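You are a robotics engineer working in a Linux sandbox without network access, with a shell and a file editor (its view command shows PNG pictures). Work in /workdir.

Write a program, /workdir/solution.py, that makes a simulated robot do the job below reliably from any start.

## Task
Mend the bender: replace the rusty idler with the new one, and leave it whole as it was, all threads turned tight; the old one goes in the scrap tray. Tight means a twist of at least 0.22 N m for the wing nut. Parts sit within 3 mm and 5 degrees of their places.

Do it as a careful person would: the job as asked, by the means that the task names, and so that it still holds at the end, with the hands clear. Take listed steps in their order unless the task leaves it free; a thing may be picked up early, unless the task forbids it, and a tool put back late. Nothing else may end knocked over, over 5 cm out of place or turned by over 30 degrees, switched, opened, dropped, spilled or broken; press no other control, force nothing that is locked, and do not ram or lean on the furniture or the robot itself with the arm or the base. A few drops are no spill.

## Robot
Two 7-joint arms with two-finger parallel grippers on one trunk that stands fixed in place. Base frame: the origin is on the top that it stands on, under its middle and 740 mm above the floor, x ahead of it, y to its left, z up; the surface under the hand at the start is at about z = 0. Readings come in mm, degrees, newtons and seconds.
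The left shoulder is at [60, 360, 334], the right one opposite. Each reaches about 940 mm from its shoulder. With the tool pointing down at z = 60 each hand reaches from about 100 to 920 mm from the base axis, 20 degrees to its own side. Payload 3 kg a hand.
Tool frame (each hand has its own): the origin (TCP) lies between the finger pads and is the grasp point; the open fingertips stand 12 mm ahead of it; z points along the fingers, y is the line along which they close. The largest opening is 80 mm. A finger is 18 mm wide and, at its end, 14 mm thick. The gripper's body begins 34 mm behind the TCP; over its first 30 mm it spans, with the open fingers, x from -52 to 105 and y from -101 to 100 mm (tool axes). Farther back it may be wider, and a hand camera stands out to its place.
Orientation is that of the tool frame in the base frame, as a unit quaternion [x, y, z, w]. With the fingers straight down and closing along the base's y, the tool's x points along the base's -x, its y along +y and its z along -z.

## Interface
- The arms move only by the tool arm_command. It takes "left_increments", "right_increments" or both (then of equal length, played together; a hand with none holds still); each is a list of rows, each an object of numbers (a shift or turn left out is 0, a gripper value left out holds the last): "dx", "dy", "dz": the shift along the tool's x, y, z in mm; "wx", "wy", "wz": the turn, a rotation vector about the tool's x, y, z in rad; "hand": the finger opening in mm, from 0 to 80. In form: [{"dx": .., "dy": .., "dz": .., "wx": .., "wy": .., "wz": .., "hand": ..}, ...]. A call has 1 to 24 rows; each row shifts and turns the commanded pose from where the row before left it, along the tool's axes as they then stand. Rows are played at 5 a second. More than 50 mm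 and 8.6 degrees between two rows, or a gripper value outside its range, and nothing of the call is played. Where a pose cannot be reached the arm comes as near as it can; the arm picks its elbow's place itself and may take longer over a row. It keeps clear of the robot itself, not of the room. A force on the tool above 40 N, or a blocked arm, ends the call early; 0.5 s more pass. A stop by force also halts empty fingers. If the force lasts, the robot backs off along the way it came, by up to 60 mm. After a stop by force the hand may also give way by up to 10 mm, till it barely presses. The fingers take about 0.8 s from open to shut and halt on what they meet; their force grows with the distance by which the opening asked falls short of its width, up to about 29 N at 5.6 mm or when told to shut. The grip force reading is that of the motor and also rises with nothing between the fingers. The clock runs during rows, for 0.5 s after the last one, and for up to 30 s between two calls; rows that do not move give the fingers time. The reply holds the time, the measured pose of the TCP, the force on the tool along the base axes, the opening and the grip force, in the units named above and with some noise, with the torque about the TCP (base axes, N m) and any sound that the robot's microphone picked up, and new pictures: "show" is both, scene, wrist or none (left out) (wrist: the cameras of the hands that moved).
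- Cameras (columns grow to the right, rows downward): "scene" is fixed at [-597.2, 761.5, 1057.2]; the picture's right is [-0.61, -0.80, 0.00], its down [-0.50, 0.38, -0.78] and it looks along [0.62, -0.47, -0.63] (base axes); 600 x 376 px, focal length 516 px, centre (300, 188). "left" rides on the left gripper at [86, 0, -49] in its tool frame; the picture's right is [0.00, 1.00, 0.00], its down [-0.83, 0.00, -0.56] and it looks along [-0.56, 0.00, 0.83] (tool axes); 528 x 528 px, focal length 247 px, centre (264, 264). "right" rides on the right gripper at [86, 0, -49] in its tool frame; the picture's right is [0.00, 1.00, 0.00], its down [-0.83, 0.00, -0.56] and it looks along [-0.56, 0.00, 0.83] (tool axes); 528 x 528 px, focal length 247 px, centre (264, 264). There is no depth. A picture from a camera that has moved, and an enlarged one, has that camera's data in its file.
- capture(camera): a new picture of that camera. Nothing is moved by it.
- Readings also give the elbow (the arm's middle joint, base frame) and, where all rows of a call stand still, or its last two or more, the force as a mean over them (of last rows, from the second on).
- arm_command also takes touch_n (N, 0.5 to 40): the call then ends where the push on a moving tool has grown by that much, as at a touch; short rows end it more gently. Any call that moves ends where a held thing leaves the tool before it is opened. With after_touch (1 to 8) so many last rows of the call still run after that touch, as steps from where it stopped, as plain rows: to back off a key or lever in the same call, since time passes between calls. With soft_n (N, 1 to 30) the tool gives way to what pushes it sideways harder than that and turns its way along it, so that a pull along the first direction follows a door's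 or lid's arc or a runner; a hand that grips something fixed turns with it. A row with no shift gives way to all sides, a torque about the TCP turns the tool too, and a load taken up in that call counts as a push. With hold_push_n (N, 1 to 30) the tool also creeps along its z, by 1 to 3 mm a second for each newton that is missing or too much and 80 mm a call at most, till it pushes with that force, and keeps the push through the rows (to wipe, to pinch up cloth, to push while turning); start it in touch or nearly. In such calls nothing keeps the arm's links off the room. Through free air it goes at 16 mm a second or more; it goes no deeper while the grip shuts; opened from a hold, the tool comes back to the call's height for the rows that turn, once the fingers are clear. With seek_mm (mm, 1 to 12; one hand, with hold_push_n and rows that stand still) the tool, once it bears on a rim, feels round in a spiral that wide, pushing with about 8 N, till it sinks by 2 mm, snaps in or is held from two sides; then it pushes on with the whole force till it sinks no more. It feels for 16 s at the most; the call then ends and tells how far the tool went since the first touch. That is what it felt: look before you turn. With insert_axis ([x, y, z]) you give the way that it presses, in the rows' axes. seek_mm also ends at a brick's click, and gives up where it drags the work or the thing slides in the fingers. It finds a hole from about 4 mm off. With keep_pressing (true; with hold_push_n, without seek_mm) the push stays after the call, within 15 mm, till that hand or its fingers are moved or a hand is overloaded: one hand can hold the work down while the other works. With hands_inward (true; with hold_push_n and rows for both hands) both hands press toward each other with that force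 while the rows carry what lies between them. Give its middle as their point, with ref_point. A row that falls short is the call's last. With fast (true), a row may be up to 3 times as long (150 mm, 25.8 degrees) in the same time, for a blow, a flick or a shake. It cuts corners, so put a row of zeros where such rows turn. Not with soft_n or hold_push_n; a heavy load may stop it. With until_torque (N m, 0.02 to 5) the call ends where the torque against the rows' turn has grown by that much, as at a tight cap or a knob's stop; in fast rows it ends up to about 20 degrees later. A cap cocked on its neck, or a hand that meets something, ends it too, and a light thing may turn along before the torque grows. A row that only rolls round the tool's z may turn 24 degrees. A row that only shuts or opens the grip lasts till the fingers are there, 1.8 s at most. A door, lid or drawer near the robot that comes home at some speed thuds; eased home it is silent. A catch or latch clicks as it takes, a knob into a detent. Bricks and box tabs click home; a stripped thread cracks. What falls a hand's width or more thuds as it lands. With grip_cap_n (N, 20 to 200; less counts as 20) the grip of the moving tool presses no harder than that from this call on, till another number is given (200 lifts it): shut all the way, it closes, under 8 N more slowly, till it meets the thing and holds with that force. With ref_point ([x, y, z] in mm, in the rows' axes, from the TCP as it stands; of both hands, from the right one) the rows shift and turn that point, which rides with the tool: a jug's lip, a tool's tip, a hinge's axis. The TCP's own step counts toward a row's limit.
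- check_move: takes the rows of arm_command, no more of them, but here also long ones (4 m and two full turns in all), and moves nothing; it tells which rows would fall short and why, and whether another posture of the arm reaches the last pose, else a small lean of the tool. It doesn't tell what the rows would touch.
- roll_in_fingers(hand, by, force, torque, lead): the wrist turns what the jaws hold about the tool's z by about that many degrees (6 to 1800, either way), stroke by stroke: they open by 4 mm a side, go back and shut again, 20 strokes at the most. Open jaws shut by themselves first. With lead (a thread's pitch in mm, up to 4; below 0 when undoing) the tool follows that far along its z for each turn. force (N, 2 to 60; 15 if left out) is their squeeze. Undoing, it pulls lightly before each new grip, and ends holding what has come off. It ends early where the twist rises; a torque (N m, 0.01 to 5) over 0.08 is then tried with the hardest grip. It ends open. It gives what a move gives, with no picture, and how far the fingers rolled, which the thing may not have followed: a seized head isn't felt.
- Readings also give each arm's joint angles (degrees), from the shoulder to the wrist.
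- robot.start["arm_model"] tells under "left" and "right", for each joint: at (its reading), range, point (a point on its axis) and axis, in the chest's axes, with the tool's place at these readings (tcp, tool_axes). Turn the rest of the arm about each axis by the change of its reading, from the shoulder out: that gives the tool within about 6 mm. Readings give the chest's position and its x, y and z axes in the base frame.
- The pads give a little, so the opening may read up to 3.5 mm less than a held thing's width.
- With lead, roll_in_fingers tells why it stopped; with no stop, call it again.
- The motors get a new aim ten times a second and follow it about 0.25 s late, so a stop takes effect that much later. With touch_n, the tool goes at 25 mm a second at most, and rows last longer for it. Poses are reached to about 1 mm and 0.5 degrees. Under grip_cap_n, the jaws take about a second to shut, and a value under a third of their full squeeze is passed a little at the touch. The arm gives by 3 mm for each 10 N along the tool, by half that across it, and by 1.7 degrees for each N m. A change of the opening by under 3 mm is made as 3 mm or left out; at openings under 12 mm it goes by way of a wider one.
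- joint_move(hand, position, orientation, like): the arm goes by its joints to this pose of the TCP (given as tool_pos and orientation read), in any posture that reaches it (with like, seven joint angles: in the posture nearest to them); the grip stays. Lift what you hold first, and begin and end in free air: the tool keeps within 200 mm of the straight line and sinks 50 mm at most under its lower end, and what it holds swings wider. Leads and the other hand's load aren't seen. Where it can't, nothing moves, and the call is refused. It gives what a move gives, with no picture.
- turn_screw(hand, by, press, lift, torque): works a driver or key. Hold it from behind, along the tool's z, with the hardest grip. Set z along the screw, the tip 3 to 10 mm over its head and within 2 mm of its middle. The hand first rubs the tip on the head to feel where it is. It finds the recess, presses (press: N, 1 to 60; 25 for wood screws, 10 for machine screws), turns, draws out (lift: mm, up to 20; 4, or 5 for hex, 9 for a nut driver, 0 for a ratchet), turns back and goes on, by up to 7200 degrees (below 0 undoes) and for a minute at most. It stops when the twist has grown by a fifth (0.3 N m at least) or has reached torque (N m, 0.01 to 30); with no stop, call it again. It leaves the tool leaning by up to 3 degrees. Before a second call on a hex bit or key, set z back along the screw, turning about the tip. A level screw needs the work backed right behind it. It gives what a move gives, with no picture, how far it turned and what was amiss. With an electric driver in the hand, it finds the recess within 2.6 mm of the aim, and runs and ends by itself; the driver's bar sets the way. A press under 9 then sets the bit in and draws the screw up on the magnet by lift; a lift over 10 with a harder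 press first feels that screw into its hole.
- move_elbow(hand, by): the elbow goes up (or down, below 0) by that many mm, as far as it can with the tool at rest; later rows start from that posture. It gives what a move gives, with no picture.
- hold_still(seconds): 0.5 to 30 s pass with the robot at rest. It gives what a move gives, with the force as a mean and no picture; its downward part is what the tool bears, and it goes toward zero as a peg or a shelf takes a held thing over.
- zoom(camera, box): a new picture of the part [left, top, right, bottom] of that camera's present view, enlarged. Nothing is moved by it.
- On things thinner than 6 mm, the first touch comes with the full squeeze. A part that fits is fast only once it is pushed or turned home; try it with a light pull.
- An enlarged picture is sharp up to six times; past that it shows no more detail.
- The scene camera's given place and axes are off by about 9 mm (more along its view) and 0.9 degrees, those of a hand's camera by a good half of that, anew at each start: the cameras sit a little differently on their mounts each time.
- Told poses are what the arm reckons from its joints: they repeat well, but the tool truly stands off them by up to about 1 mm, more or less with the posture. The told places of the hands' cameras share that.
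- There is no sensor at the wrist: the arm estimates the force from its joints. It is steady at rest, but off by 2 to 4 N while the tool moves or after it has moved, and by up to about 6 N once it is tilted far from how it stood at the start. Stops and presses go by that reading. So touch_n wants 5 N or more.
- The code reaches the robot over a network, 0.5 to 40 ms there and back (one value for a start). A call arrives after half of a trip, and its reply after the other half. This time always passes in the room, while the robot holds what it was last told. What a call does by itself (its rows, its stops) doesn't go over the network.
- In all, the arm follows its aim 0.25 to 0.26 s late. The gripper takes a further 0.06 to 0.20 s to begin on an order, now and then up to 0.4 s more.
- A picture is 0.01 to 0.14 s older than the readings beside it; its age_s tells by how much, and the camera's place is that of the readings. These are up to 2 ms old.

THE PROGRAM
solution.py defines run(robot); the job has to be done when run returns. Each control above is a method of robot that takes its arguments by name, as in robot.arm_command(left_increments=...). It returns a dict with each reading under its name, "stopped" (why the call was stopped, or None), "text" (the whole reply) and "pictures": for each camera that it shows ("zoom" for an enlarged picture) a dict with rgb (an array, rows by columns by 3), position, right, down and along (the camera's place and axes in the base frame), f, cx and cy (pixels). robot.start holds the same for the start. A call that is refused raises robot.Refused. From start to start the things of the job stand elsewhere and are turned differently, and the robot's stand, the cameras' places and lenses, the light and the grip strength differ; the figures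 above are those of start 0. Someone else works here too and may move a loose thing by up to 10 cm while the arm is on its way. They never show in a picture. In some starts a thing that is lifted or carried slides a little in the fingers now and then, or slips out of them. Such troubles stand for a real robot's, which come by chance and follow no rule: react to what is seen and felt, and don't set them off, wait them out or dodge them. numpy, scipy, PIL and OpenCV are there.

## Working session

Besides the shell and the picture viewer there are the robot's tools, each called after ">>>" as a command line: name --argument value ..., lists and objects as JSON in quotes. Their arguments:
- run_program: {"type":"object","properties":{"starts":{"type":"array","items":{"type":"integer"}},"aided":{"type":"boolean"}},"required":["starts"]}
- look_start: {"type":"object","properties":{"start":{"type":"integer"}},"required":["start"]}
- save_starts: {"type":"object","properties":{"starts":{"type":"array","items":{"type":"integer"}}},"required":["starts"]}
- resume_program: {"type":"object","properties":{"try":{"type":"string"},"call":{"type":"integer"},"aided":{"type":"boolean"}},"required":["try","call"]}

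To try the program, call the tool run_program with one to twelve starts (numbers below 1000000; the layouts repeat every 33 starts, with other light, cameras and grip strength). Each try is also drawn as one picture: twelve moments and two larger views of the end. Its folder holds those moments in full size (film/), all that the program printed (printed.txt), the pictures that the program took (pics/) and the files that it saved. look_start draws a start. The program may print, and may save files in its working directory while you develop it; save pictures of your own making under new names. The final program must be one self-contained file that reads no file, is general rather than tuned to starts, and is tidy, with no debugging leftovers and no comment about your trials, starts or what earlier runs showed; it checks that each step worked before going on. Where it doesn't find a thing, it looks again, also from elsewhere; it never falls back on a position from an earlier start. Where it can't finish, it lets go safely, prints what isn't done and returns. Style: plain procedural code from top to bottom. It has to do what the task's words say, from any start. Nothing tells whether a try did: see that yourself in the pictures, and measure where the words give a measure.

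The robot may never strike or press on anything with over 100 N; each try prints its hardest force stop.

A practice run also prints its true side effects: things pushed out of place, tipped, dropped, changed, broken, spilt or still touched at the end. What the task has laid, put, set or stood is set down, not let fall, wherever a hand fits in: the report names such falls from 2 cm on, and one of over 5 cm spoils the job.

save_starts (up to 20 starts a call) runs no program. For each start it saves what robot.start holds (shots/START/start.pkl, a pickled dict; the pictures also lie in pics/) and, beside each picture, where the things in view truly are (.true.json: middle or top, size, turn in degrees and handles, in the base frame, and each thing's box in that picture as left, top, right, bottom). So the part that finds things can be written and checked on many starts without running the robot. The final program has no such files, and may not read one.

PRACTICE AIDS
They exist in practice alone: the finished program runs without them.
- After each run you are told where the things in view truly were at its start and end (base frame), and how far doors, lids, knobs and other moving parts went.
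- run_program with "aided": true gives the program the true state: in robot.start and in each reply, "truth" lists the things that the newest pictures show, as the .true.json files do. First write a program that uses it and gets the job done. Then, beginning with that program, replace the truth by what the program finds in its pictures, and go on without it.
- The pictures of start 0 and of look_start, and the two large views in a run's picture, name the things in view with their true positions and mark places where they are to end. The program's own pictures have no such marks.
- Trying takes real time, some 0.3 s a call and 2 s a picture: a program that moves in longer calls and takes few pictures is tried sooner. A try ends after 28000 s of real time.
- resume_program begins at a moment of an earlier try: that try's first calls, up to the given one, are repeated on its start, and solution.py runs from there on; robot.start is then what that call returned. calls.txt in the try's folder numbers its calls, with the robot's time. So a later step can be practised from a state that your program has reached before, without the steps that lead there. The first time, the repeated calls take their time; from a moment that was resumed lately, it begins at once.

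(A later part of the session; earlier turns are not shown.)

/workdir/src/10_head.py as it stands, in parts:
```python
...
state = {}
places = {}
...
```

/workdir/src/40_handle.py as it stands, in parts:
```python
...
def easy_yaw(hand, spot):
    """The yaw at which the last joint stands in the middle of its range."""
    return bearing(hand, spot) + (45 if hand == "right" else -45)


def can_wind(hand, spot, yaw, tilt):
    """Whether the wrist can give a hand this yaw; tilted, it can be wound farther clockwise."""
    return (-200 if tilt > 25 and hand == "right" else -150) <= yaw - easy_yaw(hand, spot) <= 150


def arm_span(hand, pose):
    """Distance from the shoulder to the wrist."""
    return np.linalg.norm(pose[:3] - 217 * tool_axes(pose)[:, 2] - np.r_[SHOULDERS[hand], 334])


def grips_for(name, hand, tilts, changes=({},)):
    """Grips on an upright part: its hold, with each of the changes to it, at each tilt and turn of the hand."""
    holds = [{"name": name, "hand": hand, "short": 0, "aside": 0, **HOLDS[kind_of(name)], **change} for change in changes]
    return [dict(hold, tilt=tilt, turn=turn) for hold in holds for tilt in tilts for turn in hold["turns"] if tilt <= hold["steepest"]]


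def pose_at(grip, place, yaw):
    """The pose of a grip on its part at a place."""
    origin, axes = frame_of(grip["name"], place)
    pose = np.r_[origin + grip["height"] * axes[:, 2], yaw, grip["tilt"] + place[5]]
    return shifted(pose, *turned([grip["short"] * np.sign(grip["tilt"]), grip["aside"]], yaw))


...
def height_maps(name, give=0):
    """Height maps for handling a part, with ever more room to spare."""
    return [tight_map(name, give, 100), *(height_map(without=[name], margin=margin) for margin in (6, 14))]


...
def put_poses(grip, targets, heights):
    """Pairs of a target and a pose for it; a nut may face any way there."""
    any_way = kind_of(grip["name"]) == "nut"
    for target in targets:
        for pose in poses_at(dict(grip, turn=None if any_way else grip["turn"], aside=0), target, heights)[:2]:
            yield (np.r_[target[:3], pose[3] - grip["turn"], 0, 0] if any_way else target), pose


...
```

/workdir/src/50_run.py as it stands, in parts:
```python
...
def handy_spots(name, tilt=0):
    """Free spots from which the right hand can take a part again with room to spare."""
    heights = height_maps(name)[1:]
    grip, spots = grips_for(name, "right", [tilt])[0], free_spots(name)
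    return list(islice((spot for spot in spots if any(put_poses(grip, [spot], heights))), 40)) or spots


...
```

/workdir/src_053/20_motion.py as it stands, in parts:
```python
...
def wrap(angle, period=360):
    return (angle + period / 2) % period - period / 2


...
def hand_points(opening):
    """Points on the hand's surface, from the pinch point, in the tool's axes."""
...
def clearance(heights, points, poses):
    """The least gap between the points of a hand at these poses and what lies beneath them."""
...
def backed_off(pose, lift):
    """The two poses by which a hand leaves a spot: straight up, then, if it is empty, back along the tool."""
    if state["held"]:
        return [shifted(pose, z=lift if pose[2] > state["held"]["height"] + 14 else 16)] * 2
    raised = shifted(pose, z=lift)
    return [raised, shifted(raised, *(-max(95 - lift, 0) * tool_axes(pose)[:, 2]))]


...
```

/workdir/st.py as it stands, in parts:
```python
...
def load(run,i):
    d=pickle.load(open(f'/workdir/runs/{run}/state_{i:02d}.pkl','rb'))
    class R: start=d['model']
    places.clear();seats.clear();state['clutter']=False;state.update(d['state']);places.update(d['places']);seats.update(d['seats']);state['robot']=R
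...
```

```bash
cd /workdir; cat src/10_head.py src/20_motion.py
```

```text
"""Replace the rusty idler of the ring bender with the new one.

A pose of a hand is [x, y, z, yaw, tilt] of its pinch point, which lies a little ahead of the TCP.
At yaw 0 the hand's camera is on the -x side; a positive tilt raises the camera.
A place of a thing is [x, y, z, yaw, roll, lean]: where the foot of its axis is, the height it rests at,
and its turns about the upright, its own x and its own y. Units: mm, degrees, N, N m.
"""
import re
from functools import cache
from itertools import islice, product, repeat

import cv2
import numpy as np
from scipy.ndimage import distance_transform_edt
from scipy.optimize import least_squares
from scipy.spatial import ConvexHull
from scipy.spatial.transform import Rotation

PINCH = 7.0
SHOULDERS = {"left": np.array([60.0, 360.0]), "right": np.array([60.0, -360.0])}
THREAD_PITCH, TIGHT_TWIST = 1.25, 0.34
LEAFLET_SLOPE, LEAFLET_GIVE = 0.57, 35
PLAIN_TILTS = (0, 10, -10, 20, -20)
REST_JOINTS = np.array([50, 8, 0, 108, 0, 64, -45])
ELBOW_SWIVEL = 37
OVERVIEWS = [(330, -120, 400, 0, 25), (330, 230, 400, 0, 25)]
RIGHT_ASIDE = np.array([330, -400, 330, 0, 0])
SEARCH_SPOTS = [(300, -100), (200, 400), (50, 150), (300, 200), (400, -400), (50, -150)]
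HUBS = {"right": [(250, 120), (340, -60)], "left": [(400, 380)]}
TALL, UNSEEN_HEIGHT, CLUTTER_HEIGHT = 900, 300, 22
MAP_ORIGIN, MAP_CELL, MAP_SIZE = np.array([-250.0, -700.0]), 2.0, (500, 780)


def disc(x, y, radius):
    angles = np.linspace(0, 2 * np.pi, 32, endpoint=False)
    return np.c_[x + radius * np.cos(angles), y + radius * np.sin(angles)]


def rect(x0, y0, x1, y1):
    return np.array([[x0, y0], [x1, y0], [x1, y1], [x0, y1]], float)


def prism(outline, *heights):
    """The corners of an outline at each of the heights."""
    return np.vstack([np.c_[outline, np.full(len(outline), z)] for z in heights])


# Shapes as the corners of convex solids, round each thing's own axis.
WING = prism([(7, 2), (15.5, 6), (19.3, 14), (18, 21), (15.5, 23), (12.5, 22), (7, 11)], -2, 2)[:, [0, 2, 1]]
PAINTED = [prism(rect(-60, -125, 60, 125), 0, 12), *(prism(disc(0, y, 9), 12, 47) for y in (-92, 92))]
FITTINGS = [*(prism(disc(0, y, 4), 47, 64) for y in (-92, 92)), *(prism(disc(-14, y, 6), 12, 58) for y in (-42, 42)),
            *(prism(disc(x, y, 8), 12, 19) for x in (-48, 48) for y in (-113, 113)),
            prism(disc(16, 0, 20), 16, 46), prism(disc(16, 0, 7), 46, 90), prism(disc(16, 0, 3), 90, 102)]
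SHAPES = {
    "bender": PAINTED + FITTINGS,
    "idler": [prism(disc(0, 0, 20), 0, 30)],
    "plate": [prism(rect(-42.5, -108, 14.5, 108), 0, 6), prism(disc(0, 0, 14), 6, 20)],
    "nut": [prism(disc(0, 0, 8), 0, 11), WING, WING * [-1, 1, 1]],
    "crank": [prism(disc(0, 0, 13), 0, 24), prism(rect(0, -8, 89, 8), 12, 18),
              np.vstack([prism(disc(78, 0, 7), 18, 68), prism(disc(78, 0, 10.5), 28, 60)])],
    "cap": [prism(disc(0, 0, 11), 0, 12), prism(disc(0, 0, 13), 12, 19)],
    "tray": [prism(rect(-60, -80, 60, 80), 0, 4), *(prism(rect(-60, y, 60, y + 4), 0, 30) for y in (-80, 76)),
             *(prism(rect(x, -80, x + 4, 80), 0, 30) for x in (-60, 56))],
    "leaflet": [prism(rect(LEAFLET_SLOPE * z - 97, -half, 97, half), z, z + 15)
                for z in range(0, 265, 15) for half in [max(210, 165 + 0.3 * z)]],
}
# The pale parts of the robot that stand on the bench.
TRUNK = [prism(disc(0, 0, 52), 0, 70), prism(rect(-30, -26, 80, 26), 70, 122),
         *(prism(disc(x, y, 80), 0, 150) for x, y in SHOULDERS.values()),
         *(prism(rect(x - 155, y - 96, x + 10, y + 96), 0, 20) for x, y in SHOULDERS.values())]
# The mouths of holes: x, y, z, radius, and whether they open upward (1) or downward (-1).
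HOLES = {"idler": [(0, 0, 30, 6, 1), (0, 0, 0, 6, -1)], "nut": [(0, 0, 11, 4, 1), (0, 0, 0, 4, -1)], "cap": [(0, 0, 0, 3, -1)],
         "plate": [(0, 0, 20, 7, 1), (-16, -92, 3, 4, 1), (-16, 92, 3, 4, 1), (-30, -42, 3, 6, 1), (-30, 42, 3, 6, 1)]}
ROUND = ("idler", "cap")
BORES = {"idler": 6, "nut": 4}
# The rolls and leans at which a part comes to rest on a flat top, the upright one first.
RESTS = {"cap": [(0, 0), (81, 0), (180, 0)], "idler": [(0, 0), (89, 0)], "nut": [(0, 0), (89, 0), (119, 0)],
         "crank": [(0, 8), (89, 0), (-89, 0)], "plate": [(0, 0)]}
COLOURS = {"bender": "teal", "plate": "teal", "idler": "steel", "rusty idler": "rust", "nut": "steel", "crank": "black",
           "cap": "red", "tray": "warm", "leaflet": "print"}
GREYS = ("steel", "black")
SHRINK = 1 / 3
# The spacing of the points at which a thing's outline is compared with a picture.
GRAINS = {"bender": 3, "plate": 1.5, "idler": 1.4, "nut": 0.8, "crank": 1.4, "cap": 1, "tray": 3, "leaflet": 5}
# How each part is held: height of the pinch over its foot, opening before the grip, width in the grip,
# straight lift that frees it, the hand's steepest tilt, and its yaws against the part's own (None for a round part).
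HOLDS = {
    "cap": dict(height=7, opening=54, width=24.4, lift=25, steepest=40, turns=(None,)),
    "crank": dict(height=10, opening=54, width=25.9, lift=45, steepest=10, turns=(0,)),
    "nut": dict(height=12, opening=52, width=15.8, lift=20, steepest=40, turns=(-15, 0, 15)),
    "plate": dict(height=17, opening=50, width=26.7, lift=65, steepest=40, turns=(90, 270)),
    "idler": dict(height=15, opening=60, width=39.8, lift=55, steepest=60, turns=(None,)),
}
# Changes to these holds for a part that stands awkwardly. The pinch may stop short of the part's axis,
# or lie aside of it, so that the fingers draw the part over as they shut.
SPARE_HOLDS = {
    "cap": [dict(opening=36), dict(opening=36, height=12)],
    "crank": [dict(opening=38), dict(opening=38, height=17)],
    "nut": [dict(opening=28), dict(opening=50, height=17, width=38.4, turns=(90,))],
    "plate": [dict(opening=38, turns=range(0, 360, 30))],
    "idler": [dict(opening=50 + 2 * abs(aside), height=height, short=short, aside=aside)
              for short, aside in ((0, 0), (7, 0), (7, -14), (7, 14), (11.5, 0)) for height in (15, 20, 24)],
}
# How far over its seat a part may lie on its pins, and a gap short of any at which it would hang there.
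HANGS = {"cap": (5,), "crank": (0, 23), "nut": (8, 4, 0), "plate": (0, 14), "idler": (0,)}
SEATED_GAPS = {"cap": 8, "crank": 12, "plate": 6, "idler": 18}
# The slope from which a part that is let go settles on its foot, and where one that has fallen over can be pinched.
SETTLES = {"cap": 36, "crank": 20, "nut": 35, "idler": 36, "plate": 45}
PINCH_POINTS = {"cap": [(0, 0, 10)], "crank": [(78, 0, 45), (0, 0, 12)], "nut": [(0, 0, 12)], "idler": [(0, 0, 15)],
                "plate": [(0, 0, 17), (-14, 60, 3), (-14, -60, 3)]}
# The hand and wrist as boxes in the tool's axes: x from, x to, half width in y, z from, z to.
HAND_BOXES = [(-20, 20, 102, -70, -34), (-28, 28, 102, -112, -70), (-52, -27, 16, -85, -47),
              (70, 106, 13, -86, -52), (28, 70, 13, -100, -70), (-38, 38, 95, -142, -107),
              (-46, 46, 20, -165, -104), (-52, 52, 22, -290, -165), (-22, 22, 52, -290, -165),
              (-40, 40, 40, -290, -165)]

state = {}
places = {}
seats = {}


class Setback(Exception):
    """A step did not work out; the message tells which."""


# ---------------------------------------------------------------- moving a hand

def wrap(angle, period=360):
    return (angle + period / 2) % period - period / 2


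def turned(points, yaw):
    """Points in the plane, turned about the origin."""
    c, s = np.cos(np.radians(yaw)), np.sin(np.radians(yaw))
    return np.asarray(points, float) @ np.array([[c, s], [-s, c]])


def tool_axes(pose):
    return Rotation.from_euler("ZY", [pose[3], 180 + pose[4]], degrees=True).as_matrix()


def shifted(pose, x=0, y=0, z=0, yaw=0):
    """A pose or a place, moved and turned about the upright."""
    return np.r_[pose[:4] + np.array([x, y, z, yaw]), pose[4:]]


def reading(hand, name):
    return np.array(state["reply"][f"{hand}_{name}"], float)


def tool_frame(hand):
    return reading(hand, "tool_pos"), Rotation.from_quat(reading(hand, "orientation")).as_matrix()


def here(hand):
    """The measured pose; its yaw counts on through whole turns, as the wrist does."""
    tcp, axes = tool_frame(hand)
    yaw = np.degrees(np.arctan2(-axes[0, 1], axes[1, 1]))
    state["yaw"][hand] += wrap(yaw - state["yaw"][hand])
    return np.r_[tcp + PINCH * axes[:, 2], state["yaw"][hand], np.degrees(np.arctan2(axes[2, 0], -axes[2, 2]))]


def subdivide(start, way, mm, degrees):
    poses = []
    for goal in way:
        change = goal - start
        count = max(1, np.linalg.norm(change[:3]) / mm, np.linalg.norm(change[3:]) / degrees)
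        poses += list(np.linspace(start, goal, int(np.ceil(count)) + 1)[1:])
        start = goal
    return poses


def rows_through(frame, poses):
    """Increments that lead from a tool frame through the poses."""
    tcp, axes = frame
    rows = []
    for pose in poses:
        next_axes = tool_axes(pose)
        next_tcp = pose[:3] - PINCH * next_axes[:, 2]
        step = np.r_[axes.T @ (next_tcp - tcp), Rotation.from_matrix(axes.T @ next_axes).as_rotvec()]
        rows.append(dict(zip(("dx", "dy", "dz", "wx", "wy", "wz"), step.tolist())))
        tcp, axes = next_tcp, next_axes
    return rows


def play(hand, rows, **options):
    """Play the rows, less than half a turn a call; returns why they were stopped, or None."""
    count = int(2.95 / max(0.134, *(abs(row.get("wz", 0)) for row in rows)))
    for first in range(0, len(rows), count):
        state["reply"] = state["robot"].arm_command(**{f"{hand}_increments": rows[first:first + count]}, **options)
        state["last sound"] = [state["last sound"], *re.findall(r"heard: (.*)", state["reply"]["text"])][-1]
        here(hand)
        if state["reply"]["stopped"]:
            return state["reply"]["stopped"]
    return None


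def move(hand, *way, mm=40, degrees=7.8, **options):
    """Go through the poses, after levelling a hand that hangs askew."""
    (tcp, axes), start = tool_frame(hand), here(hand)
    askew = Rotation.from_matrix(axes.T @ tool_axes(start)).as_rotvec()
    count = int(np.linalg.norm(askew) / 0.05)
    rows = [dict(zip(("wx", "wy", "wz"), (askew / max(count, 1)).tolist()))] * count
    rows += rows_through((tcp, tool_axes(start) if count else axes), subdivide(start, way, mm, degrees))
    return play(hand, rows, **options)


def shut(hand):
    play(hand, [{"hand": 0}])
    return float(reading(hand, "width"))


def spread(hand, opening):
    """Open the fingers; the small step after it lets an arm that was strained settle."""
    play(hand, [{"hand": opening}, {"dz": -0.2}])


def first_short(hand, poses):
    """Index of the first of these poses that the arm would not reach, or None."""
    text = state["robot"].check_move(**{f"{hand}_increments": rows_through(tool_frame(hand), poses)})["text"]
    if "every row" not in text: log('      chk', poses[-1], text[29:110])
    return None if "every row" in text else int(re.search(r"row (\d+)", text).group(1)) - 1


def follow(hand, way):
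    """Go along a way through free air and make sure of having arrived."""
    stopped = move(hand, *way)
    for _ in range(2):
        error = here(hand) - way[-1]
        if stopped or np.abs(error).max() > 20 or (np.abs(error[:3]).max() < 1.5 and np.abs(error[3:]).max() < 1):
            break
        stopped = move(hand, way[-1])
    check_held()
    if stopped or np.abs(here(hand) - way[-1]).max() > 4:
        raise Setback(f"the {hand} hand did not get through: {stopped or 'out of reach'}")


# ---------------------------------------------------------------- keeping clear of things

def kind_of(name):
    return name.split()[-1]


def placed(points, place):
    return np.c_[turned(points[:, :2], place[3]), points[:, 2]] + place[:3]


def map_points(heights):
    """The points of all cells of the map, at these heights."""
    flat = MAP_ORIGIN + MAP_CELL * np.moveaxis(np.indices(MAP_SIZE), 0, 2)
    return np.dstack([flat, np.broadcast_to(heights, MAP_SIZE)])


def frame_of(name, place):
    """Origin and axes of a thing at a place."""
    axes = Rotation.from_euler("ZXY", place[3:], degrees=True).as_matrix()
    return place[:3] - [0, 0, (np.vstack(SHAPES[kind_of(name)]) @ axes[2]).min()], axes


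def solids_of(name, place):
    origin, axes = frame_of(name, place)
    return [origin + solid @ axes.T for solid in SHAPES[kind_of(name)]]


def standing(name, x, y, z=0, yaw=0):
    """The place of a part that stands loose on a flat top."""
    return np.array([x, y, z, yaw, *RESTS[kind_of(name)][0]], float)


def is_upright(name):
    return not places[name][4] and places[name][5] in (0, RESTS[kind_of(name)][0][1])


def fills(kind, points):
    """Which of the points, in a thing's own axes, lie within it."""
    hulls = [np.unique(ConvexHull(solid).equations.round(5), axis=0) for solid in SHAPES[kind]]
    return np.any([np.all([points @ face[:3] + face[3] < 0.05 for face in hull], axis=0) for hull in hulls], axis=0)


@cache
def body_points(kind):
    """Points all through a part, in its own axes."""
    corners = np.vstack(SHAPES[kind])
    spans = [np.linspace(low, high, int((high - low) / 8) + 2) for low, high in zip(corners.min(axis=0), corners.max(axis=0))]
    grid = np.stack(np.meshgrid(*spans), -1).reshape(-1, 3)
    return np.vstack([corners, grid[fills(kind, grid)]])


def cells_of(outline):
    """The convex hull of points in the plane, in sixteenths of the map's cells."""
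    return cv2.convexHull(np.round((outline - MAP_ORIGIN)[:, ::-1] / MAP_CELL * 16).astype(np.int32, order="C"))


def height_map(without=(), margin=4, kept=False, arm_bases=103):
    """How high the bench and all that stands on it reach, each thing widened by a margin.

    With kept, the spots that are kept free for parts count as taken. arm_bases is the radius that the arms keep from these.
    """
    prisms = [(disc(0, 0, 50), 70), (rect(-250, -24, 26, 24), TALL), (rect(state["bench end"], -700, 750, 860), TALL)]
    for x, y in SHOULDERS.values():
        prisms += [(rect(x - 155, y - 96, x + 10, y + 96), 20), (disc(x, y, arm_bases - margin / 2), 138),
                   (disc(x, y, 62 - margin), TALL)]
    for name, place in [*places.items(), *(state["kept"].items() if kept else ())]:
        if name not in without:
            prisms += [(solid[:, :2], solid[:, 2].max()) for solid in solids_of(name, place)]
    heights = np.full(MAP_SIZE, 0 if "leaflet" in places else UNSEEN_HEIGHT, np.float32)
    for outline, top in sorted(prisms, key=lambda pair: pair[1]):
        cv2.fillConvexPoly(heights, cells_of(outline), float(top), shift=4)
    heights[state["clutter"] & (heights == 0) & ("clutter" not in without)] = CLUTTER_HEIGHT
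    size = 2 * int(margin / MAP_CELL) + 1
    return cv2.dilate(heights, cv2.getStructuringElement(cv2.MORPH_ELLIPSE, (size, size)))


def tight_map(name, give, arm_bases):
    """The height map for getting at a part with nothing to spare; the light leaflet counts as lower by `give`."""
    firm, whole = (height_map(without=left_out, margin=2, arm_bases=arm_bases) for left_out in ([name, "leaflet"], [name]))
    return np.maximum(firm, whole - give)


def height_at(heights, points):
    cells = np.round((points[..., :2] - MAP_ORIGIN) / MAP_CELL).astype(int)
    return heights[cells[..., 0].clip(0, MAP_SIZE[0] - 1), cells[..., 1].clip(0, MAP_SIZE[1] - 1)]


def hand_points(opening):
    """Points on the hand's surface, from the pinch point, in the tool's axes."""
    boxes = [(x0, x1, -half, half, z0, z1) for x0, x1, half, z0, z1 in HAND_BOXES]
    for thickness, z0, z1 in ((14, -10, 12), (30, -34, -20)):
        inner, outer = opening / 2, opening / 2 + thickness
        boxes += [(-9, 9, inner, outer, z0, z1), (-9, 9, -outer, -inner, z0, z1)]
    points = []
    for box in boxes:
        spacing = 9 if box[5] > -100 else 25
        spans = [np.linspace(a, b, int(np.ceil((b - a) / spacing)) + 1) for a, b in zip(box[::2], box[1::2])]
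        grid = np.stack(np.meshgrid(*spans), -1).reshape(-1, 3)
        points.append(grid[(grid[:, 2] == box[5]) | (grid[:, 0] == box[0]) | (grid[:, 0] == box[1])])
    return np.vstack(points) - [0, 0, PINCH]


def load_points(name, place, pose):
    """Points on a part at a place, as a hand at this pose holds it."""
    origin, axes = frame_of(name, place)
    return (origin + body_points(kind_of(name)) @ axes.T - pose[:3]) @ tool_axes(pose)


def clearance(heights, points, poses):
    """The least gap between the points of a hand at these poses and what lies beneath them."""
    gaps = []
    for pose in poses:
        spots = pose[:3] + points @ tool_axes(pose).T
        gaps.append((spots[:, 2] - height_at(heights, spots)).min())
    return min(gaps)


def backed_off(pose, lift):
    """The two poses by which a hand leaves a spot: straight up, then, if it is empty, back along the tool."""
    if state["held"]:
        return [shifted(pose, z=lift if pose[2] > state["held"]["height"] + 14 else 16)] * 2
    raised = shifted(pose, z=lift)
    return [raised, shifted(raised, *(-max(95 - lift, 0) * tool_axes(pose)[:, 2]))]


def crossings(hand, goal):
    """Ways between two poses in free air that rise over all that lies between, the low and direct ones first.

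    A part is carried as low as it can be. The roundabout ways lead over a hub, where the hand turns upright.
    """
    start, (heights, points) = here(hand), load_and_hand()
    for end in (start, goal):
        points = points[height_at(heights, end[:3] + points @ tool_axes(end).T) < TALL]
    for level, hub in product((0, 190, 330), (None, (start[:2] + goal[:2]) / 2, *HUBS[hand])):
        corners = [] if hub is None else [np.r_[hub, max(start[2], goal[2]), pose[3], 0] for pose in (start, goal)]
        stride = max(1, len(subdivide(start, [*corners, goal], 30, 15)) / 16)
        way = np.array([start, *subdivide(start, [*corners, goal], 30 * stride, 15 * stride)])
        floors = [max(pose[2] + 12 - clearance(heights, points, [pose]) for pose in [first, *subdivide(first, [last], 12, 6)])
                  for first, last in zip(way, way[1:])]
        way[1:-1, 2] *= not state["held"]
        way[:, 2] = np.max([way[:, 2], [level, *floors], [*floors, level], [level] * len(way)], axis=0)
        if max(floors) < 430:
            yield [*way, goal]


def load_and_hand(margin=10):
    """The height map, with the low things that are not known by name, and the points that count in crossing it."""
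    grip, clutter = state["held"], CLUTTER_HEIGHT * (state["room"] < margin + 6)
    heights = np.maximum(height_map(without=[grip["name"]] if grip else [], margin=margin), clutter)
    return heights, np.vstack([hand_points(80), *([grip["load"]] if grip else [])])


def way_to(hand, goal, then=()):
    """A way that the arm can go to a pose in free air, from which the poses of `then` are in reach; or None."""
    short_at_goal = 0
    for way in crossings(hand, goal):
        poses = subdivide(here(hand), [*way, *then], 400, 50)
        short = first_short(hand, poses) if len(poses) <= 24 else 0
        if short is None:
            return way
        short_at_goal += short >= len(poses) - len(then) - 1
        if short_at_goal == 4:
            break
    return None


def travel(hand, goal, then=()):
    way = way_to(hand, goal, then)
    if way:
        follow(hand, way)
    return bool(way)


def frame_at(hand, joints):
    """Place and axes of the tool at these joint angles."""
    model = state["robot"].start["arm_model"][hand]
    axes, offset = np.eye(3), np.zeros(3)
    for angle, angle_at, point, axis in zip(joints, model["at"], np.array(model["point"]), np.array(model["axis"])):
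        turn = Rotation.from_rotvec(axis / np.linalg.norm(axis) * np.radians(angle - angle_at)).as_matrix()
        offset, axes = offset + axes @ (point - turn @ point), axes @ turn
    return axes @ model["tcp"] + offset + state["robot"].start["chest position"], axes @ np.array(model["tool_axes"]).T


def upright(hand, joints):
    """These joint angles with the wrist set so that the hand points straight down, and the hand's pose there."""
    wrist = least_squares(lambda angles: frame_at(hand, [*joints[:4], *angles, joints[6]])[1][:2, 2], joints[4:6]).x
    joints = [float(angle) for angle in (*joints[:4], *wrist, joints[6])]
    tcp, axes = frame_at(hand, joints)
    yaw = np.degrees(np.arctan2(-axes[0, 1], axes[1, 1]))
    return joints, np.r_[tcp - [0, 0, PINCH], easy_yaw(hand, tcp) + wrap(yaw - easy_yaw(hand, tcp)), 0]


def move_joints(hand, frame, joints):
    """Go by the joints to a tool frame, in the posture nearest to these angles. True unless it is refused."""
    try:
        state["reply"] = state["robot"].joint_move(hand=hand, position=frame[0].tolist(), like=np.array(joints).tolist(),
                                                   orientation=Rotation.from_matrix(frame[1]).as_quat().tolist())
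    except state["robot"].Refused:
        log('posture refused', np.array(joints), __import__('sys').exc_info()[1])
        return False
    check_held()
    if state["reply"]["stopped"]:
        raise Setback(f"the {hand} arm did not get through: {state['reply']['stopped']}")
    return True


def take_posture(hand, joints, margin=24):
    """Change the arm's posture, if the hand stays clear on the way. True if done.

    It goes in short stages, since a long move by the joints may swing wide.
    """
    (heights, points), stages = load_and_hand(margin), np.linspace(reading(hand, "joint angles"), joints, 16)[1:]
    for tcp, axes in (frame_at(hand, stage) for stage in stages):
        spots = tcp + points @ axes.T
        if (spots[:, 2] - height_at(heights, spots)).min() < margin / 2:
            log('posture unsafe', hand, np.array(joints))
            return False
    for stage in stages[2::3]:
        stage[1] = np.copysign(max(abs(stage[1]), 7), stage[1])
        done = move_joints(hand, frame_at(hand, stage), stage)
        log('   stage', '%.1f' % state["reply"]["time"], stage, reading(hand, "joint angles") - stage)
    state["yaw"][hand] = easy_yaw(hand, reading(hand, "tool_pos"))
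    rep(hand, 'posture')
    return done


def swing_elbow(swivel):
    """Swing the right elbow, step by step with the hand at rest, until the third joint is near this angle."""
    frame = tool_frame("right")
    for _ in range(12):
        joints = reading("right", "joint angles")
        nudged = np.array([np.r_[tcp, 200 * axes.ravel()] for tcp, axes in
                           (frame_at("right", angles) for angles in (joints, *(joints + 0.01 * np.eye(7))))])
        slack, error = np.linalg.svd((nudged[1:] - nudged[0]).T)[2][-1], swivel - joints[2]
        if abs(error) < 6 or abs(slack[2]) < 0.15:
            return
        step = slack * np.clip(error / slack[2], -22, 22)
        if not move_joints("right", frame, joints + step) or abs(swivel - reading("right", "joint angles")[2]) > abs(error) - 1:
            return
        rep('right', ' swing')


def unfold():
    """Lift the right hand by shoulder and elbow alone, for when its wrist can go no farther."""
    joints = reading("right", "joint angles")
    joints[4:6] = np.clip(joints[4:6], [-155, -27], 155)
    options = [joints + [0, lean, 0, fold, 0, 0, 0] for lean in range(-45, 46, 15) for fold in (0, -20, -40)]
    options.sort(key=lambda option: np.linalg.norm((frame_at("right", option)[0] - [330, 0, 380]) * [1, 0.3, 2]))
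    return any(take_posture("right", option, margin=4) for option in options[:10])


def untwist():
    """Over many moves the right arm winds itself up: ease its wrist and raise its elbow, or else unwind it at its rest."""
    if reading("right", "joint angles")[5] < -15:
        travel("right", here("right") * [1, 1, 1, 1, 0])
    if abs(reading("right", "joint angles")[2]) > (45 if state["held"] else 20):
        swing_elbow(0)
    (rest, pose), joints = upright("right", REST_JOINTS), reading("right", "joint angles")
    if (abs(joints[2]) > 85 or abs(joints[4]) > 110) and (travel("right", pose) or unfold()):
        rep('right', 'untwist')
        turn, lean = reading("right", "joint angles")[:2]
        if abs(turn - rest[0]) > 40:
            take_posture("right", upright("right", [turn, np.copysign(rest[1], lean), REST_JOINTS[0] - turn, *rest[3:]])[0])
        take_posture("right", rest)


def stand_aside(spot):
    """Park the left arm upright and outward, with the slim side of its shoulder to the spot."""
    towards = min(bearing("left", spot), 25)
    joints, pose = upright("left", [-towards, 12 if towards < -44 else -12, towards - 46, 118, 0, 66, 0])
    if np.abs(reading("left", "joint angles") - joints).max() > 16:
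        if here("right")[1] > 150:
            travel("right", RIGHT_ASIDE)
        if not travel("left", pose):
            raise Setback("the left arm cannot be put out of the way")
        take_posture("left", joints, margin=10)
```

```bash
cd /workdir; cat t_tight.py; cat t_dead.py; cat res.sh; cat show.sh; cat final.py; ls runs | tail -12
```

```text
DROP=0;DROPS=()
def nut_true(name):
    r=state['robot'].capture(camera='right')
    c=[t for t in r['truth'] if t['name']=='wing nut' and np.linalg.norm(np.array(t['centre'][:2])-seats[name][:2])<8]
    return c[0]['yaw'] if c else np.nan
def hook(i):
    if i!=2: return
    for name,strokes in (('near nut',1),('near nut',2),('near nut',3),('far nut',4)):
        reach_nut(name);swing=state['swing'][name];places[name][3]+=wrap(nut_true(name)-places[name][3],180)
        for _ in range(strokes):
            grasp_nut(name,swing[1],swing[2]);stroke_to(name,swing[2]);spread('right',52)
        if swing[0]>20: move("right", np.r_[here("right")[:3] + [0, 0, 2], swing[2] - 6, swing[0]], degrees=7)
        follow("right", backed_off(here("right"), 20))
        ok=persist(fit_nut,name);log('RESULT',name,ok,nut_true(name),state['last sound'])
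    globals()['LAST']=0;STEPS[2]=('',lambda n:0,'cap')
DROP=0;DROPS=()
def hook(i):
    if i!=2: return
    name='far nut';reach_nut(name);swing=state['swing'][name]
    for _ in range(4):
        grasp_nut(name,swing[1],swing[2]);stroke_to(name,swing[2]);spread('right',52)
    move("right", np.r_[here("right")[:3] + [0, 0, 2], swing[2] - 6, swing[0]], degrees=7)
    follow("right", backed_off(here("right"), 20))
    print(persist(fit_nut,name));overview();raise KeyError('end of test')
#!/bin/bash
# usage: res.sh harness [run step] [last]   -> builds solution.py, prints call to resume at
cd /workdir; python3 - "$@" <<'PY'
import sys,pickle,base64,zlib
h=sys.argv[1];blob=None;last=int(sys.argv[4]) if len(sys.argv)>4 else 99
if len(sys.argv)>3 and sys.argv[2]!='-':
    b=open('runs/%s/state_%02d.pkl'%(sys.argv[2],int(sys.argv[3])),'rb').read();print('resume',sys.argv[2],'call',pickle.loads(b)['call']);blob=base64.b64encode(zlib.compress(b)).decode()
open('t.py','w').write('BLOB=%r\nLAST=%d\n'%(blob,last)+open(h).read())
PY
./mk.sh
#!/bin/bash
# show.sh run pattern B A max
grep -v "  chk \|posture unsafe" /workdir/runs/$1/log.txt | grep -B${3:-4} -A${4:-4} -m${5:-6} -E "${2:-SETBACK}" | sed -E 's/np.float64//g; s/  +/ /g; s/\[ /[/g' | cut -c1-${W:-175}
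import re,glob,sys
out=[]
for f in sorted(glob.glob('/workdir/src/[0-9]*.py')):
    t=''.join(l for l in open(f) if not re.match(r'\s*(if [^:]*: )?(log|rep)\(',l))
    out.append(t.strip('\n'))
open(sys.argv[1] if len(sys.argv)>1 else '/workdir/solution.py','w').write('\n\n\n'.join(out)+'\n')
057_start264
057_start269
057_start271
057_start274
058_start269
058_start271
059_start269
059_start271
060_start270
060_start271
060_start273
060_start281
```

```bash
cd /workdir; ./show.sh 060_start271 SETBACK 6 6 3; echo ------; grep -c . runs/060_start271/log.txt; for r in 060_start270 060_start281 060_start273; do echo == $r; grep -E "SETBACK|RESULT" runs/$r/log.txt | cut -c1-150; done
```

```text
stroke 13 60.5 1068 [120.4 242.2 72.2 -28.5 32.1] F -0.2 0.5 -0.5 Tz 0.13 w 38.2 [54, 34, 27, 119, 39, 26, 70] 
 grasp -14 1073 [120.6 242.7 73. -94.6 32. ] F -0.4 3.2 -1.6 Tz -0.08 w 15.8 [51, 46, 47, 120, 69, -30, 98] 
stroke 66 60.7 1076 [119.3 242.5 73.5 -28.7 32.2] F -3.2 0.7 2.5 Tz 0.18 w 15.8 [54, 34, 27, 119, 39, 26, 70] 
 pull 2.3 1076 [119.8 242.8 75.8 -28.7 32.2] F -4.5 -1.0 -1.2 Tz 0.02 w 15.8 [54, 34, 27, 119, 38, 27, 70] 
 lifted 1079 [119.8 242.7 95.3 -28.7 32.2] F -2.8 -0.2 -0.5 Tz 0.06 w 15.8 [54, 31, 27, 120, 38, 28, 72] 
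set far nut gap 0.5 1087 [149.9 -14.1 12.5 -56.6 32.2] F -5.3 -0.6 3.1 Tz 0.18 w 15.8 [40, 22, 30, 151, 119, 18, 6] 
SETBACK the far nut does not come tight
 1089 [172.3 -48.7 94.6 -56.6 32.1] F -3.2 -0.6 -1.3 Tz 0.0 w 51.9 [33, -4, 34, 166, 94, 28, 36] 
 swing 1090 [172.7 -48.7 94.2 -56.6 32.2] F -3.3 0.2 0.2 Tz 0.09 w 51.9 [42, -4, 25, 166, 93, 28, 35] 
 swing 1091 [172.7 -48.8 94.3 -56.6 32.2] F -4.5 0.7 -0.3 Tz 0.08 w 51.9 [53, -4, 14, 166, 93, 27, 35] 
 swing 1092 [172.7 -48.8 94.3 -56.6 32.2] F -4.0 0.1 -1.2 Tz 0.08 w 51.9 [65, -3, 2, 166, 93, 26, 35] 
 on seat [119.6 242.3 57. 140. 0. 0. ] 0.06
 hint [149.4 -14.4 11.5] 0.42
--
set far nut gap 0.0 1211 [151.1 -14.6 12. 120.2 -0.3] F -3.6 0.7 3.6 Tz 0.21 w 15.8 [79, 18, 0, 160, 14, 1, -56] 
grip right [151.1 -14.6 12. 120.4 0. ] [52, 12, 0, 0]
look far nut [151.1 -14.6 0. 105.4 0. 0. ] [-1.1 -0.4 0. 0.3 0. 0. ] 0.66
took far nut 1222 [151.4 -14.4 12. 120.5 0.1] F -4.0 0.8 2.1 Tz 0.2 w 15.8 [80, 18, -2, 160, 12, 2, -54] 
 lifted 1225 [151.3 -13.3 28.2 120.6 0.1] F -4.1 -0.6 -0.1 Tz 0.09 w 15.8 [82, 15, -4, 161, 11, 4, -53] 
set far nut gap 0.0 1231 [149.5 -15.2 12. 120.4 -0.2] F -3.6 -0.8 4.1 Tz 0.27 w 15.8 [79, 18, -1, 160, 12, 1, -54] 
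SETBACK no grip reaches the far nut
 1234 [149.5 -15.7 105.3 120.4 -0.3] F -1.8 2.0 -0.9 Tz -0.09 w 51.7 [86, -4, -12, 164, -2, 19, -44] 
 on seat [119.6 242.3 53. 122. 0. 0. ] 0.06
 hint [148. -14.1 11.5] 0.42
 fit far nut up/free 1.00 sc 0.69
 close 3 [148. -14.1 11.5] [148.7 -13.9 11.5] 0.69 slope 0
search far nut [149.5 -15.2 0. 105.4 0. 0. ] 3 [148.7 -13.9 0. -72.8 0. 0. ] TRUE [([149, -15, 12], -74, 0), ([120, 58, 65], -143, 0)]
--
 swing 1361 [150.5 -14.6 105.3 120.7 0.5] F -3.2 -0.4 0.8 Tz 0.08 w 51.7 [75, -3, 0, 164, -1, 20, -45] 
grip right [149.9 -13.9 12. 120.4 0. ] [52, 12, 0, 0]
look far nut [149.9 -13.9 0. 105.4 0. 0. ] [-0.4 -1.2 0. 0.8 0. 0. ] 0.65
took far nut 1371 [149.6 -13.8 12.1 120.5 0.1] F -2.3 0.6 0.1 Tz 0.04 w 15.8 [76, 18, -1, 160, 0, 1, -44] 
 lifted 1374 [149.7 -14.3 27.3 120.5 -0.3] F -2.6 1.5 -0.1 Tz 0.09 w 15.8 [75, 15, 1, 162, 0, 4, -45] 
set far nut gap -0.1 1380 [150. -14.9 11.9 120. 0.3] F -3.5 -0.1 5.7 Tz 0.2 w 15.8 [75, 18, 0, 160, 0, 2, -44] 
SETBACK no grip reaches the far nut
 1382 [149.6 -15.2 105.6 120. -0. ] F -1.9 1.2 0.0 Tz 0.0 w 51.7 [75, -4, 0, 164, -1, 19, -44] 
 on seat [119.6 242.3 53. 122. 0. 0. ] 0.07
 hint [149. -15.3 11.5] 0.43
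 fit far nut up/free 1.00 sc 0.69
 close 3 [149. -15.3 11.5] [149.6 -15.1 11.5] 0.69 slope 0
search far nut [150. -14.9 0. 105.4 0. 0. ] 3 [149.6 -15.1 0. 106.5 0. 0. ] TRUE [([150, -16, 12], -74, 0), ([120, 58, 65], -143, 0)]
------
881
== 060_start270
RESULT near nut True -107.0 pop
RESULT near nut True -111.0 pop
RESULT near nut True -111.0 pop
RESULT far nut True -107.0 pop
== 060_start281
RESULT near nut True -119.0 pop
RESULT near nut True -114.0 pop
RESULT near nut True -111.0 pop
RESULT far nut True -103.0 pop
== 060_start273
SETBACK view the right hand did not get through: out of reach
RESULT near nut True -116.0 pop
RESULT near nut True -132.0 pop
RESULT near nut True -141.0 pop
SETBACK the far nut does not come tight
RESULT far nut True -68.0 pop
SETBACK the near nut does not come off
SETBACK the near nut is not between the fingers
SETBACK the near nut is not between the fingers
SETBACK the near nut does not come off
SETBACK the near nut is not between the fingers
SETBACK the near nut is not between the fingers
SETBACK the near nut is not between the fingers
SETBACK the near nut is not between the fingers
SETBACK the near nut slipped out of the fingers
```

```bash
cd /workdir; cat st.py; cat mk.sh; cat src/dev.py; ls runs/060_start271 | head -30
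```

```text
import pickle,numpy as np
exec(open('/workdir/solution.py').read())
def log(*a): pass
def load(run,i):
    d=pickle.load(open(f'/workdir/runs/{run}/state_{i:02d}.pkl','rb'))
    class R: start=d['model']
    places.clear();seats.clear();state['clutter']=False;state.update(d['state']);places.update(d['places']);seats.update(d['seats']);state['robot']=R
def draw(spots=(),f='/tmp/m.png'):
    h=height_map(margin=0);im=np.dstack([np.where(h>0,90+np.clip(h,0,160),0)]*3).astype(np.uint8)
    im[(state['room']<1)&(h==0)]=(0,0,120)
    for s in spots: cv2.circle(im,tuple(((s[:2]-MAP_ORIGIN)/2).astype(int)[::-1].tolist()),2,(0,255,0),-1)
    cv2.imwrite(f,im[::-1,::-1])
#!/bin/bash
cd /workdir; cat src/[0-9]*.py src/dev.py t.py > solution.py; python3 -c "import ast;ast.parse(open('solution.py').read())"; python3 chk.py

# ---- dev
np.set_printoptions(precision=1,suppress=True,linewidth=200)
import json,time as _t
def log(*a):
    with open('log.txt','a') as f: print(*a,file=f)
def rep(hand,tag=''):
    r=state['reply']
    extra=[l[:110] for l in r['text'].split('\n') if not l.startswith(('time','left','right','chest','head pan','stopped','stops so far','truth'))]
    log(tag,'%.0f'%r['time'],here(hand),'F',*r[hand+'_wrist_force'],'Tz',r[hand+'_torque'][2],'w',r[hand+'_width'],[round(v) for v in r[hand+'_joint angles']],'STOP '+str(r['stopped'])[8:80] if r['stopped'] else '',extra or '')
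class Counted:
    def __init__(s,r,n=0): s.r=r;s.n=n;s.start=r.start;s.Refused=r.Refused
    def __getattr__(s,k):
        f=getattr(s.r,k)
        def g(**kw):
            s.n+=1;held=state.get('held');r=None
            if k=='arm_command' and held and DROP and state['tag'] in DROPS and not kw.get('hold_push_n') and state['drops'].get((state['tag'],state['step']),0)<MAXDROP:
                key=held['hand']+'_increments';rows=kw[key]
                hit=[i for i in range(len(rows)) if RNG.random()<DROP*(2.5 if kind_of(held['name']) in('plate','nut') else 1)*(0.3 if abs(rows[i].get('dx',0))+abs(rows[i].get('dy',0))+abs(rows[i].get('dz',0))<5 else 1)]
                if hit and 'hand' not in rows[0]:
                    i=hit[0];rows=rows[:i+2];rows[i]=dict(rows[i],hand=held['width']+9);f(**dict(kw,**{key:rows}));s.n+=1
                    r=f(**{key:[{'hand':0}]});r['stopped']='dropped for practice';k2=(state['tag'],state['step']);state['drops'][k2]=state['drops'].get(k2,0)+1
                    log('DROP',held['name'],r[held['hand']+'_tool_pos'])
            if r is None: r=f(**kw)
            if k=='capture' and r.get('truth'): TRUTH[:]=r['truth']
            if k=='capture':
                h=kw['camera'];q=state['reply']
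                with open('truth.jsonl','a') as o: o.write(json.dumps(dict(tag=state.get('tag',''),time=q['time'],truth=r.get('truth'),tcp=q[h+'_tool_pos'],quat=q[h+'_orientation'],width=q[h+'_width'],mount=list(state['mount'][h]),places={k:list(v) for k,v in places.items()}))+'\n')
            return r
        return g
MAXDROP=1;TRUTH=[];RNG=np.random.default_rng()
def true_of(name): return [([round(v) for v in t['centre']],round(t['yaw']),t['tilt']) for t in TRUTH if t['name']==TN[name]]
def dump(i):
    import pickle
    d=dict(i=i,call=state['robot'].n,places=places,seats=seats,state={k:v for k,v in state.items() if k not in('robot',)})
    d['state']['reply']={k:v for k,v in state['reply'].items() if k not in('pictures','truth')}
    d['model']={k:state['robot'].start[k] for k in('arm_model','chest position')}
    pickle.dump(d,open('state_%02d.pkl'%i,'wb'))
def restore(robot,blob):
    import pickle,base64,zlib
    d=pickle.loads(zlib.decompress(base64.b64decode(blob)))
    state['clutter']=False;state.update(d['state']);places.update(d['places']);seats.update(d['seats']);state['robot']=Counted(robot,d['call'])
    robot.start.update(d['model'])
    return d['i']
def true_place(t):
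    c=np.array(t['centre'],float);yaw=t['yaw'];z=t['foot_top_z'][0]
    if t['name']=='top plate': return np.r_[c[:2]+turned([14,0],yaw+90),z,yaw+90,0,0]
    if t['name']=='crank': return np.r_[c[:2]-turned([42.9 if z<5 else 38.5,0],yaw),z,yaw,0,8*(z<5)]
    if t['name'] in('scrap tray','leaflet'): return np.r_[c[:2],0,yaw+90,0,0]
    return np.r_[c[:2],z,yaw,0,0]
TN={'cap':'shaft cap','crank':'crank','plate':'top plate','near nut':'wing nut','far nut':'wing nut','new idler':'idler','rusty idler':'rusty idler'}
def run(robot):
    try: run0(robot)
    except Exception as e:
        import traceback;log(traceback.format_exc());print('CRASH',repr(e)[:100])
def run0(robot):
    if BLOB: first=restore(robot,BLOB)
    else:
        first=0;begin(Counted(robot))
        if not persist(survey): return
        keep_room("plate")
        log('== surveyed',state['reply']['time'],{k:v for k,v in places.items() if k in('crank','new idler','tray','leaflet')},state['bench end'])
    for i,(text,step,name) in enumerate(STEPS):
        if i<first: continue
        dump(i);t0=_t.process_time();state['tag']=name;state['step']=i;state.setdefault('drops',{})
        if i>=LAST: return
        if 'hook' in globals(): hook(i)
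        if not persist(step,name): print('Not done:',text);break
        log('== done',i,text,'cpu %.1f'%(_t.process_time()-t0),'t',state['reply']['time'])
    else: dump(12);print('all done')
    persist(overview)
calls.txt
film
film.png
log.txt
pics
printed.txt
solution.py
state_00.pkl
state_01.pkl
state_02.pkl
state_03.pkl
truth.jsonl
```

```bash
cd /workdir; cat > /tmp/a.py <<'E'
exec(open('/workdir/st.py').read())
load('060_start271',2)
name='far nut'
places[name]=np.array([149.4,-14.4,0,105.4,0,0.])
state['held']=None
H=height_maps(name)
for g in grips_for(name,'right',[32]):
    mid=easy_yaw('right',places[name]);
    yaws = mid + wrap(places[name][3] + g["turn"] - mid, 180) + 180 * np.array([-1, 0, 1])
    for y in yaws:
        p=pose_at(g,places[name],y);way=[p,*backed_off(p,20)]
        print(g['turn'],round(y),can_wind('right',p,y,32),[round(arm_span('right',s)) for s in way],round(clearance(H[0],hand_points(52),way)))
sp=handy_spots(name,32)
print([tuple(s[:2]) for s in sp[:20]])
g=grips_for(name,'right',[32])[0]
print([(t[:4],p) for t,p in put_poses(g,sp[:2],H)])
E
python3 /tmp/a.py; grep -n "chk" runs/060_start271/log.txt | sed -n '20,34p' | cut -c1-170
```

```text
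-15 -90 False [283, 274, 218] -13
-15 90 True [489, 484, 511] -30
-15 270 True [283, 274, 218] -13
0 -75 True [298, 289, 242] 0
0 105 True [480, 475, 500] -46
0 285 False [298, 289, 242] 0
15 -60 True [319, 311, 276] 0
15 120 True [467, 461, 482] -838
15 300 False [319, 311, 276] 0
[(np.float64(150.0), np.float64(-15.0)), (np.float64(150.0), np.float64(-30.0)), (np.float64(375.0), np.float64(-240.0)), (np.float64(360.0), np.float64(60.0)), (np.float64(375.0), np.float64(60.0)), (np.float64(360.0), np.float64(-225.0)), (np.float64(345.0), np.float64(60.0)), (np.float64(330.0), np.float64(75.0)), (np.float64(330.0), np.float64(60.0)), (np.float64(360.0), np.float64(-240.0)), (np.float64(285.0), np.float64(60.0)), (np.float64(315.0), np.float64(60.0)), (np.float64(300.0), np.float64(60.0)), (np.float64(315.0), np.float64(75.0)), (np.float64(315.0), np.float64(90.0)), (np.float64(300.0), np.float64(75.0)), (np.float64(360.0), np.float64(-255.0)), (np.float64(345.0), np.float64(-225.0)), (np.float64(360.0), np.float64(-270.0)), (np.float64(345.0), np.float64(-240.0))]
[(array([150. , -15. ,   0. , -23.6]), array([150. , -15. ,  12. , -38.6,  32. ])), (array([150. , -15. ,   0. , -26.6]), array([150. , -15. ,  12. , -41.6,  32. ])), (array([150. , -30. ,   0. ,  14.7]), array([150. , -30. ,  12. ,  -0.3,  32. ])), (array([150. , -30. ,   0. ,  11.7]), array([150. , -30. ,  12. ,  -3.3,  32. ]))]
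26:      chk [120.5 174.9 260.   98.   15. ] row 18, 19 (row 18: the arm would meet the other arm; short by 30.0 mm and 1.0 de
27:      chk [120.5 174.9 260.   98.   15. ] row 1, 2, 3, 4, 5, 6, 7, 8, 9 (row 1: the arm would meet the other arm; short by 
28:      chk [120.5 174.9 260.   98.   15. ] row 1, 2, 3, 4, 5, 6, 7, 8, 9, 10, 11, 12, 13 (row 1: the arm would meet the othe
29:      chk [120.5 174.9 260.   98.   15. ] row 1, 2, 3, 4, 17, 18 (row 1: the arm would meet the other arm; short by 129.0 m
30:      chk [120.5 174.9 260.   98.   15. ] row 1, 2, 18, 19 (row 1: the arm would meet the other arm; short by 129.0 mm and 
31:      chk [170.2 125.6 220.   98.   15. ] row 2, 3, 4, 5, 6, 7, 8, 9 (row 2: the arm would meet the other arm; short by 5.0
32:      chk [170.2 125.6 220.   98.   15. ] row 2, 3, 4, 5, 6, 7, 8, 9, 10, 11, 12 (row 2: the arm would meet the other arm; 
33:      chk [103.5 152.3 195.  188.   15. ] row 5, 6, 7, 8, 9 (row 5: the arm would meet the other arm; short by 12.0 mm and 
34:      chk [103.5 152.3 195.  188.   15. ] row 8, 9, 10, 11, 12, 13 (row 8: the arm would meet the other arm; short by 0.0 m
35:      chk [103.5 152.3 195.  188.   15. ] row 15, 16, 17, 18 (row 15: the arm would meet the other arm; short by 6.0 mm and
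36:      chk [103.5 152.3 195.  188.   15. ] row 17, 18 (row 17: the arm would meet the other arm; short by 23.0 mm and 1.0 de
37:      chk [103.5 152.3 195.  188.   15. ] row 5, 6, 7, 8, 9 (row 5: the arm would meet the other arm; short by 12.0 mm and 
38:      chk [103.5 152.3 195.  188.   15. ] row 8, 9, 10, 11, 12, 13 (row 8: the arm would meet the other arm; short by 0.0 m
39:      chk [103.5 152.3 195.  188.   15. ] row 15, 16, 17, 18 (row 15: the arm would meet the other arm; short by 6.0 mm and
40:      chk [103.5 152.3 195.  188.   15. ] row 17, 18 (row 17: the arm would meet the other arm; short by 23.0 mm and 1.0 de
```

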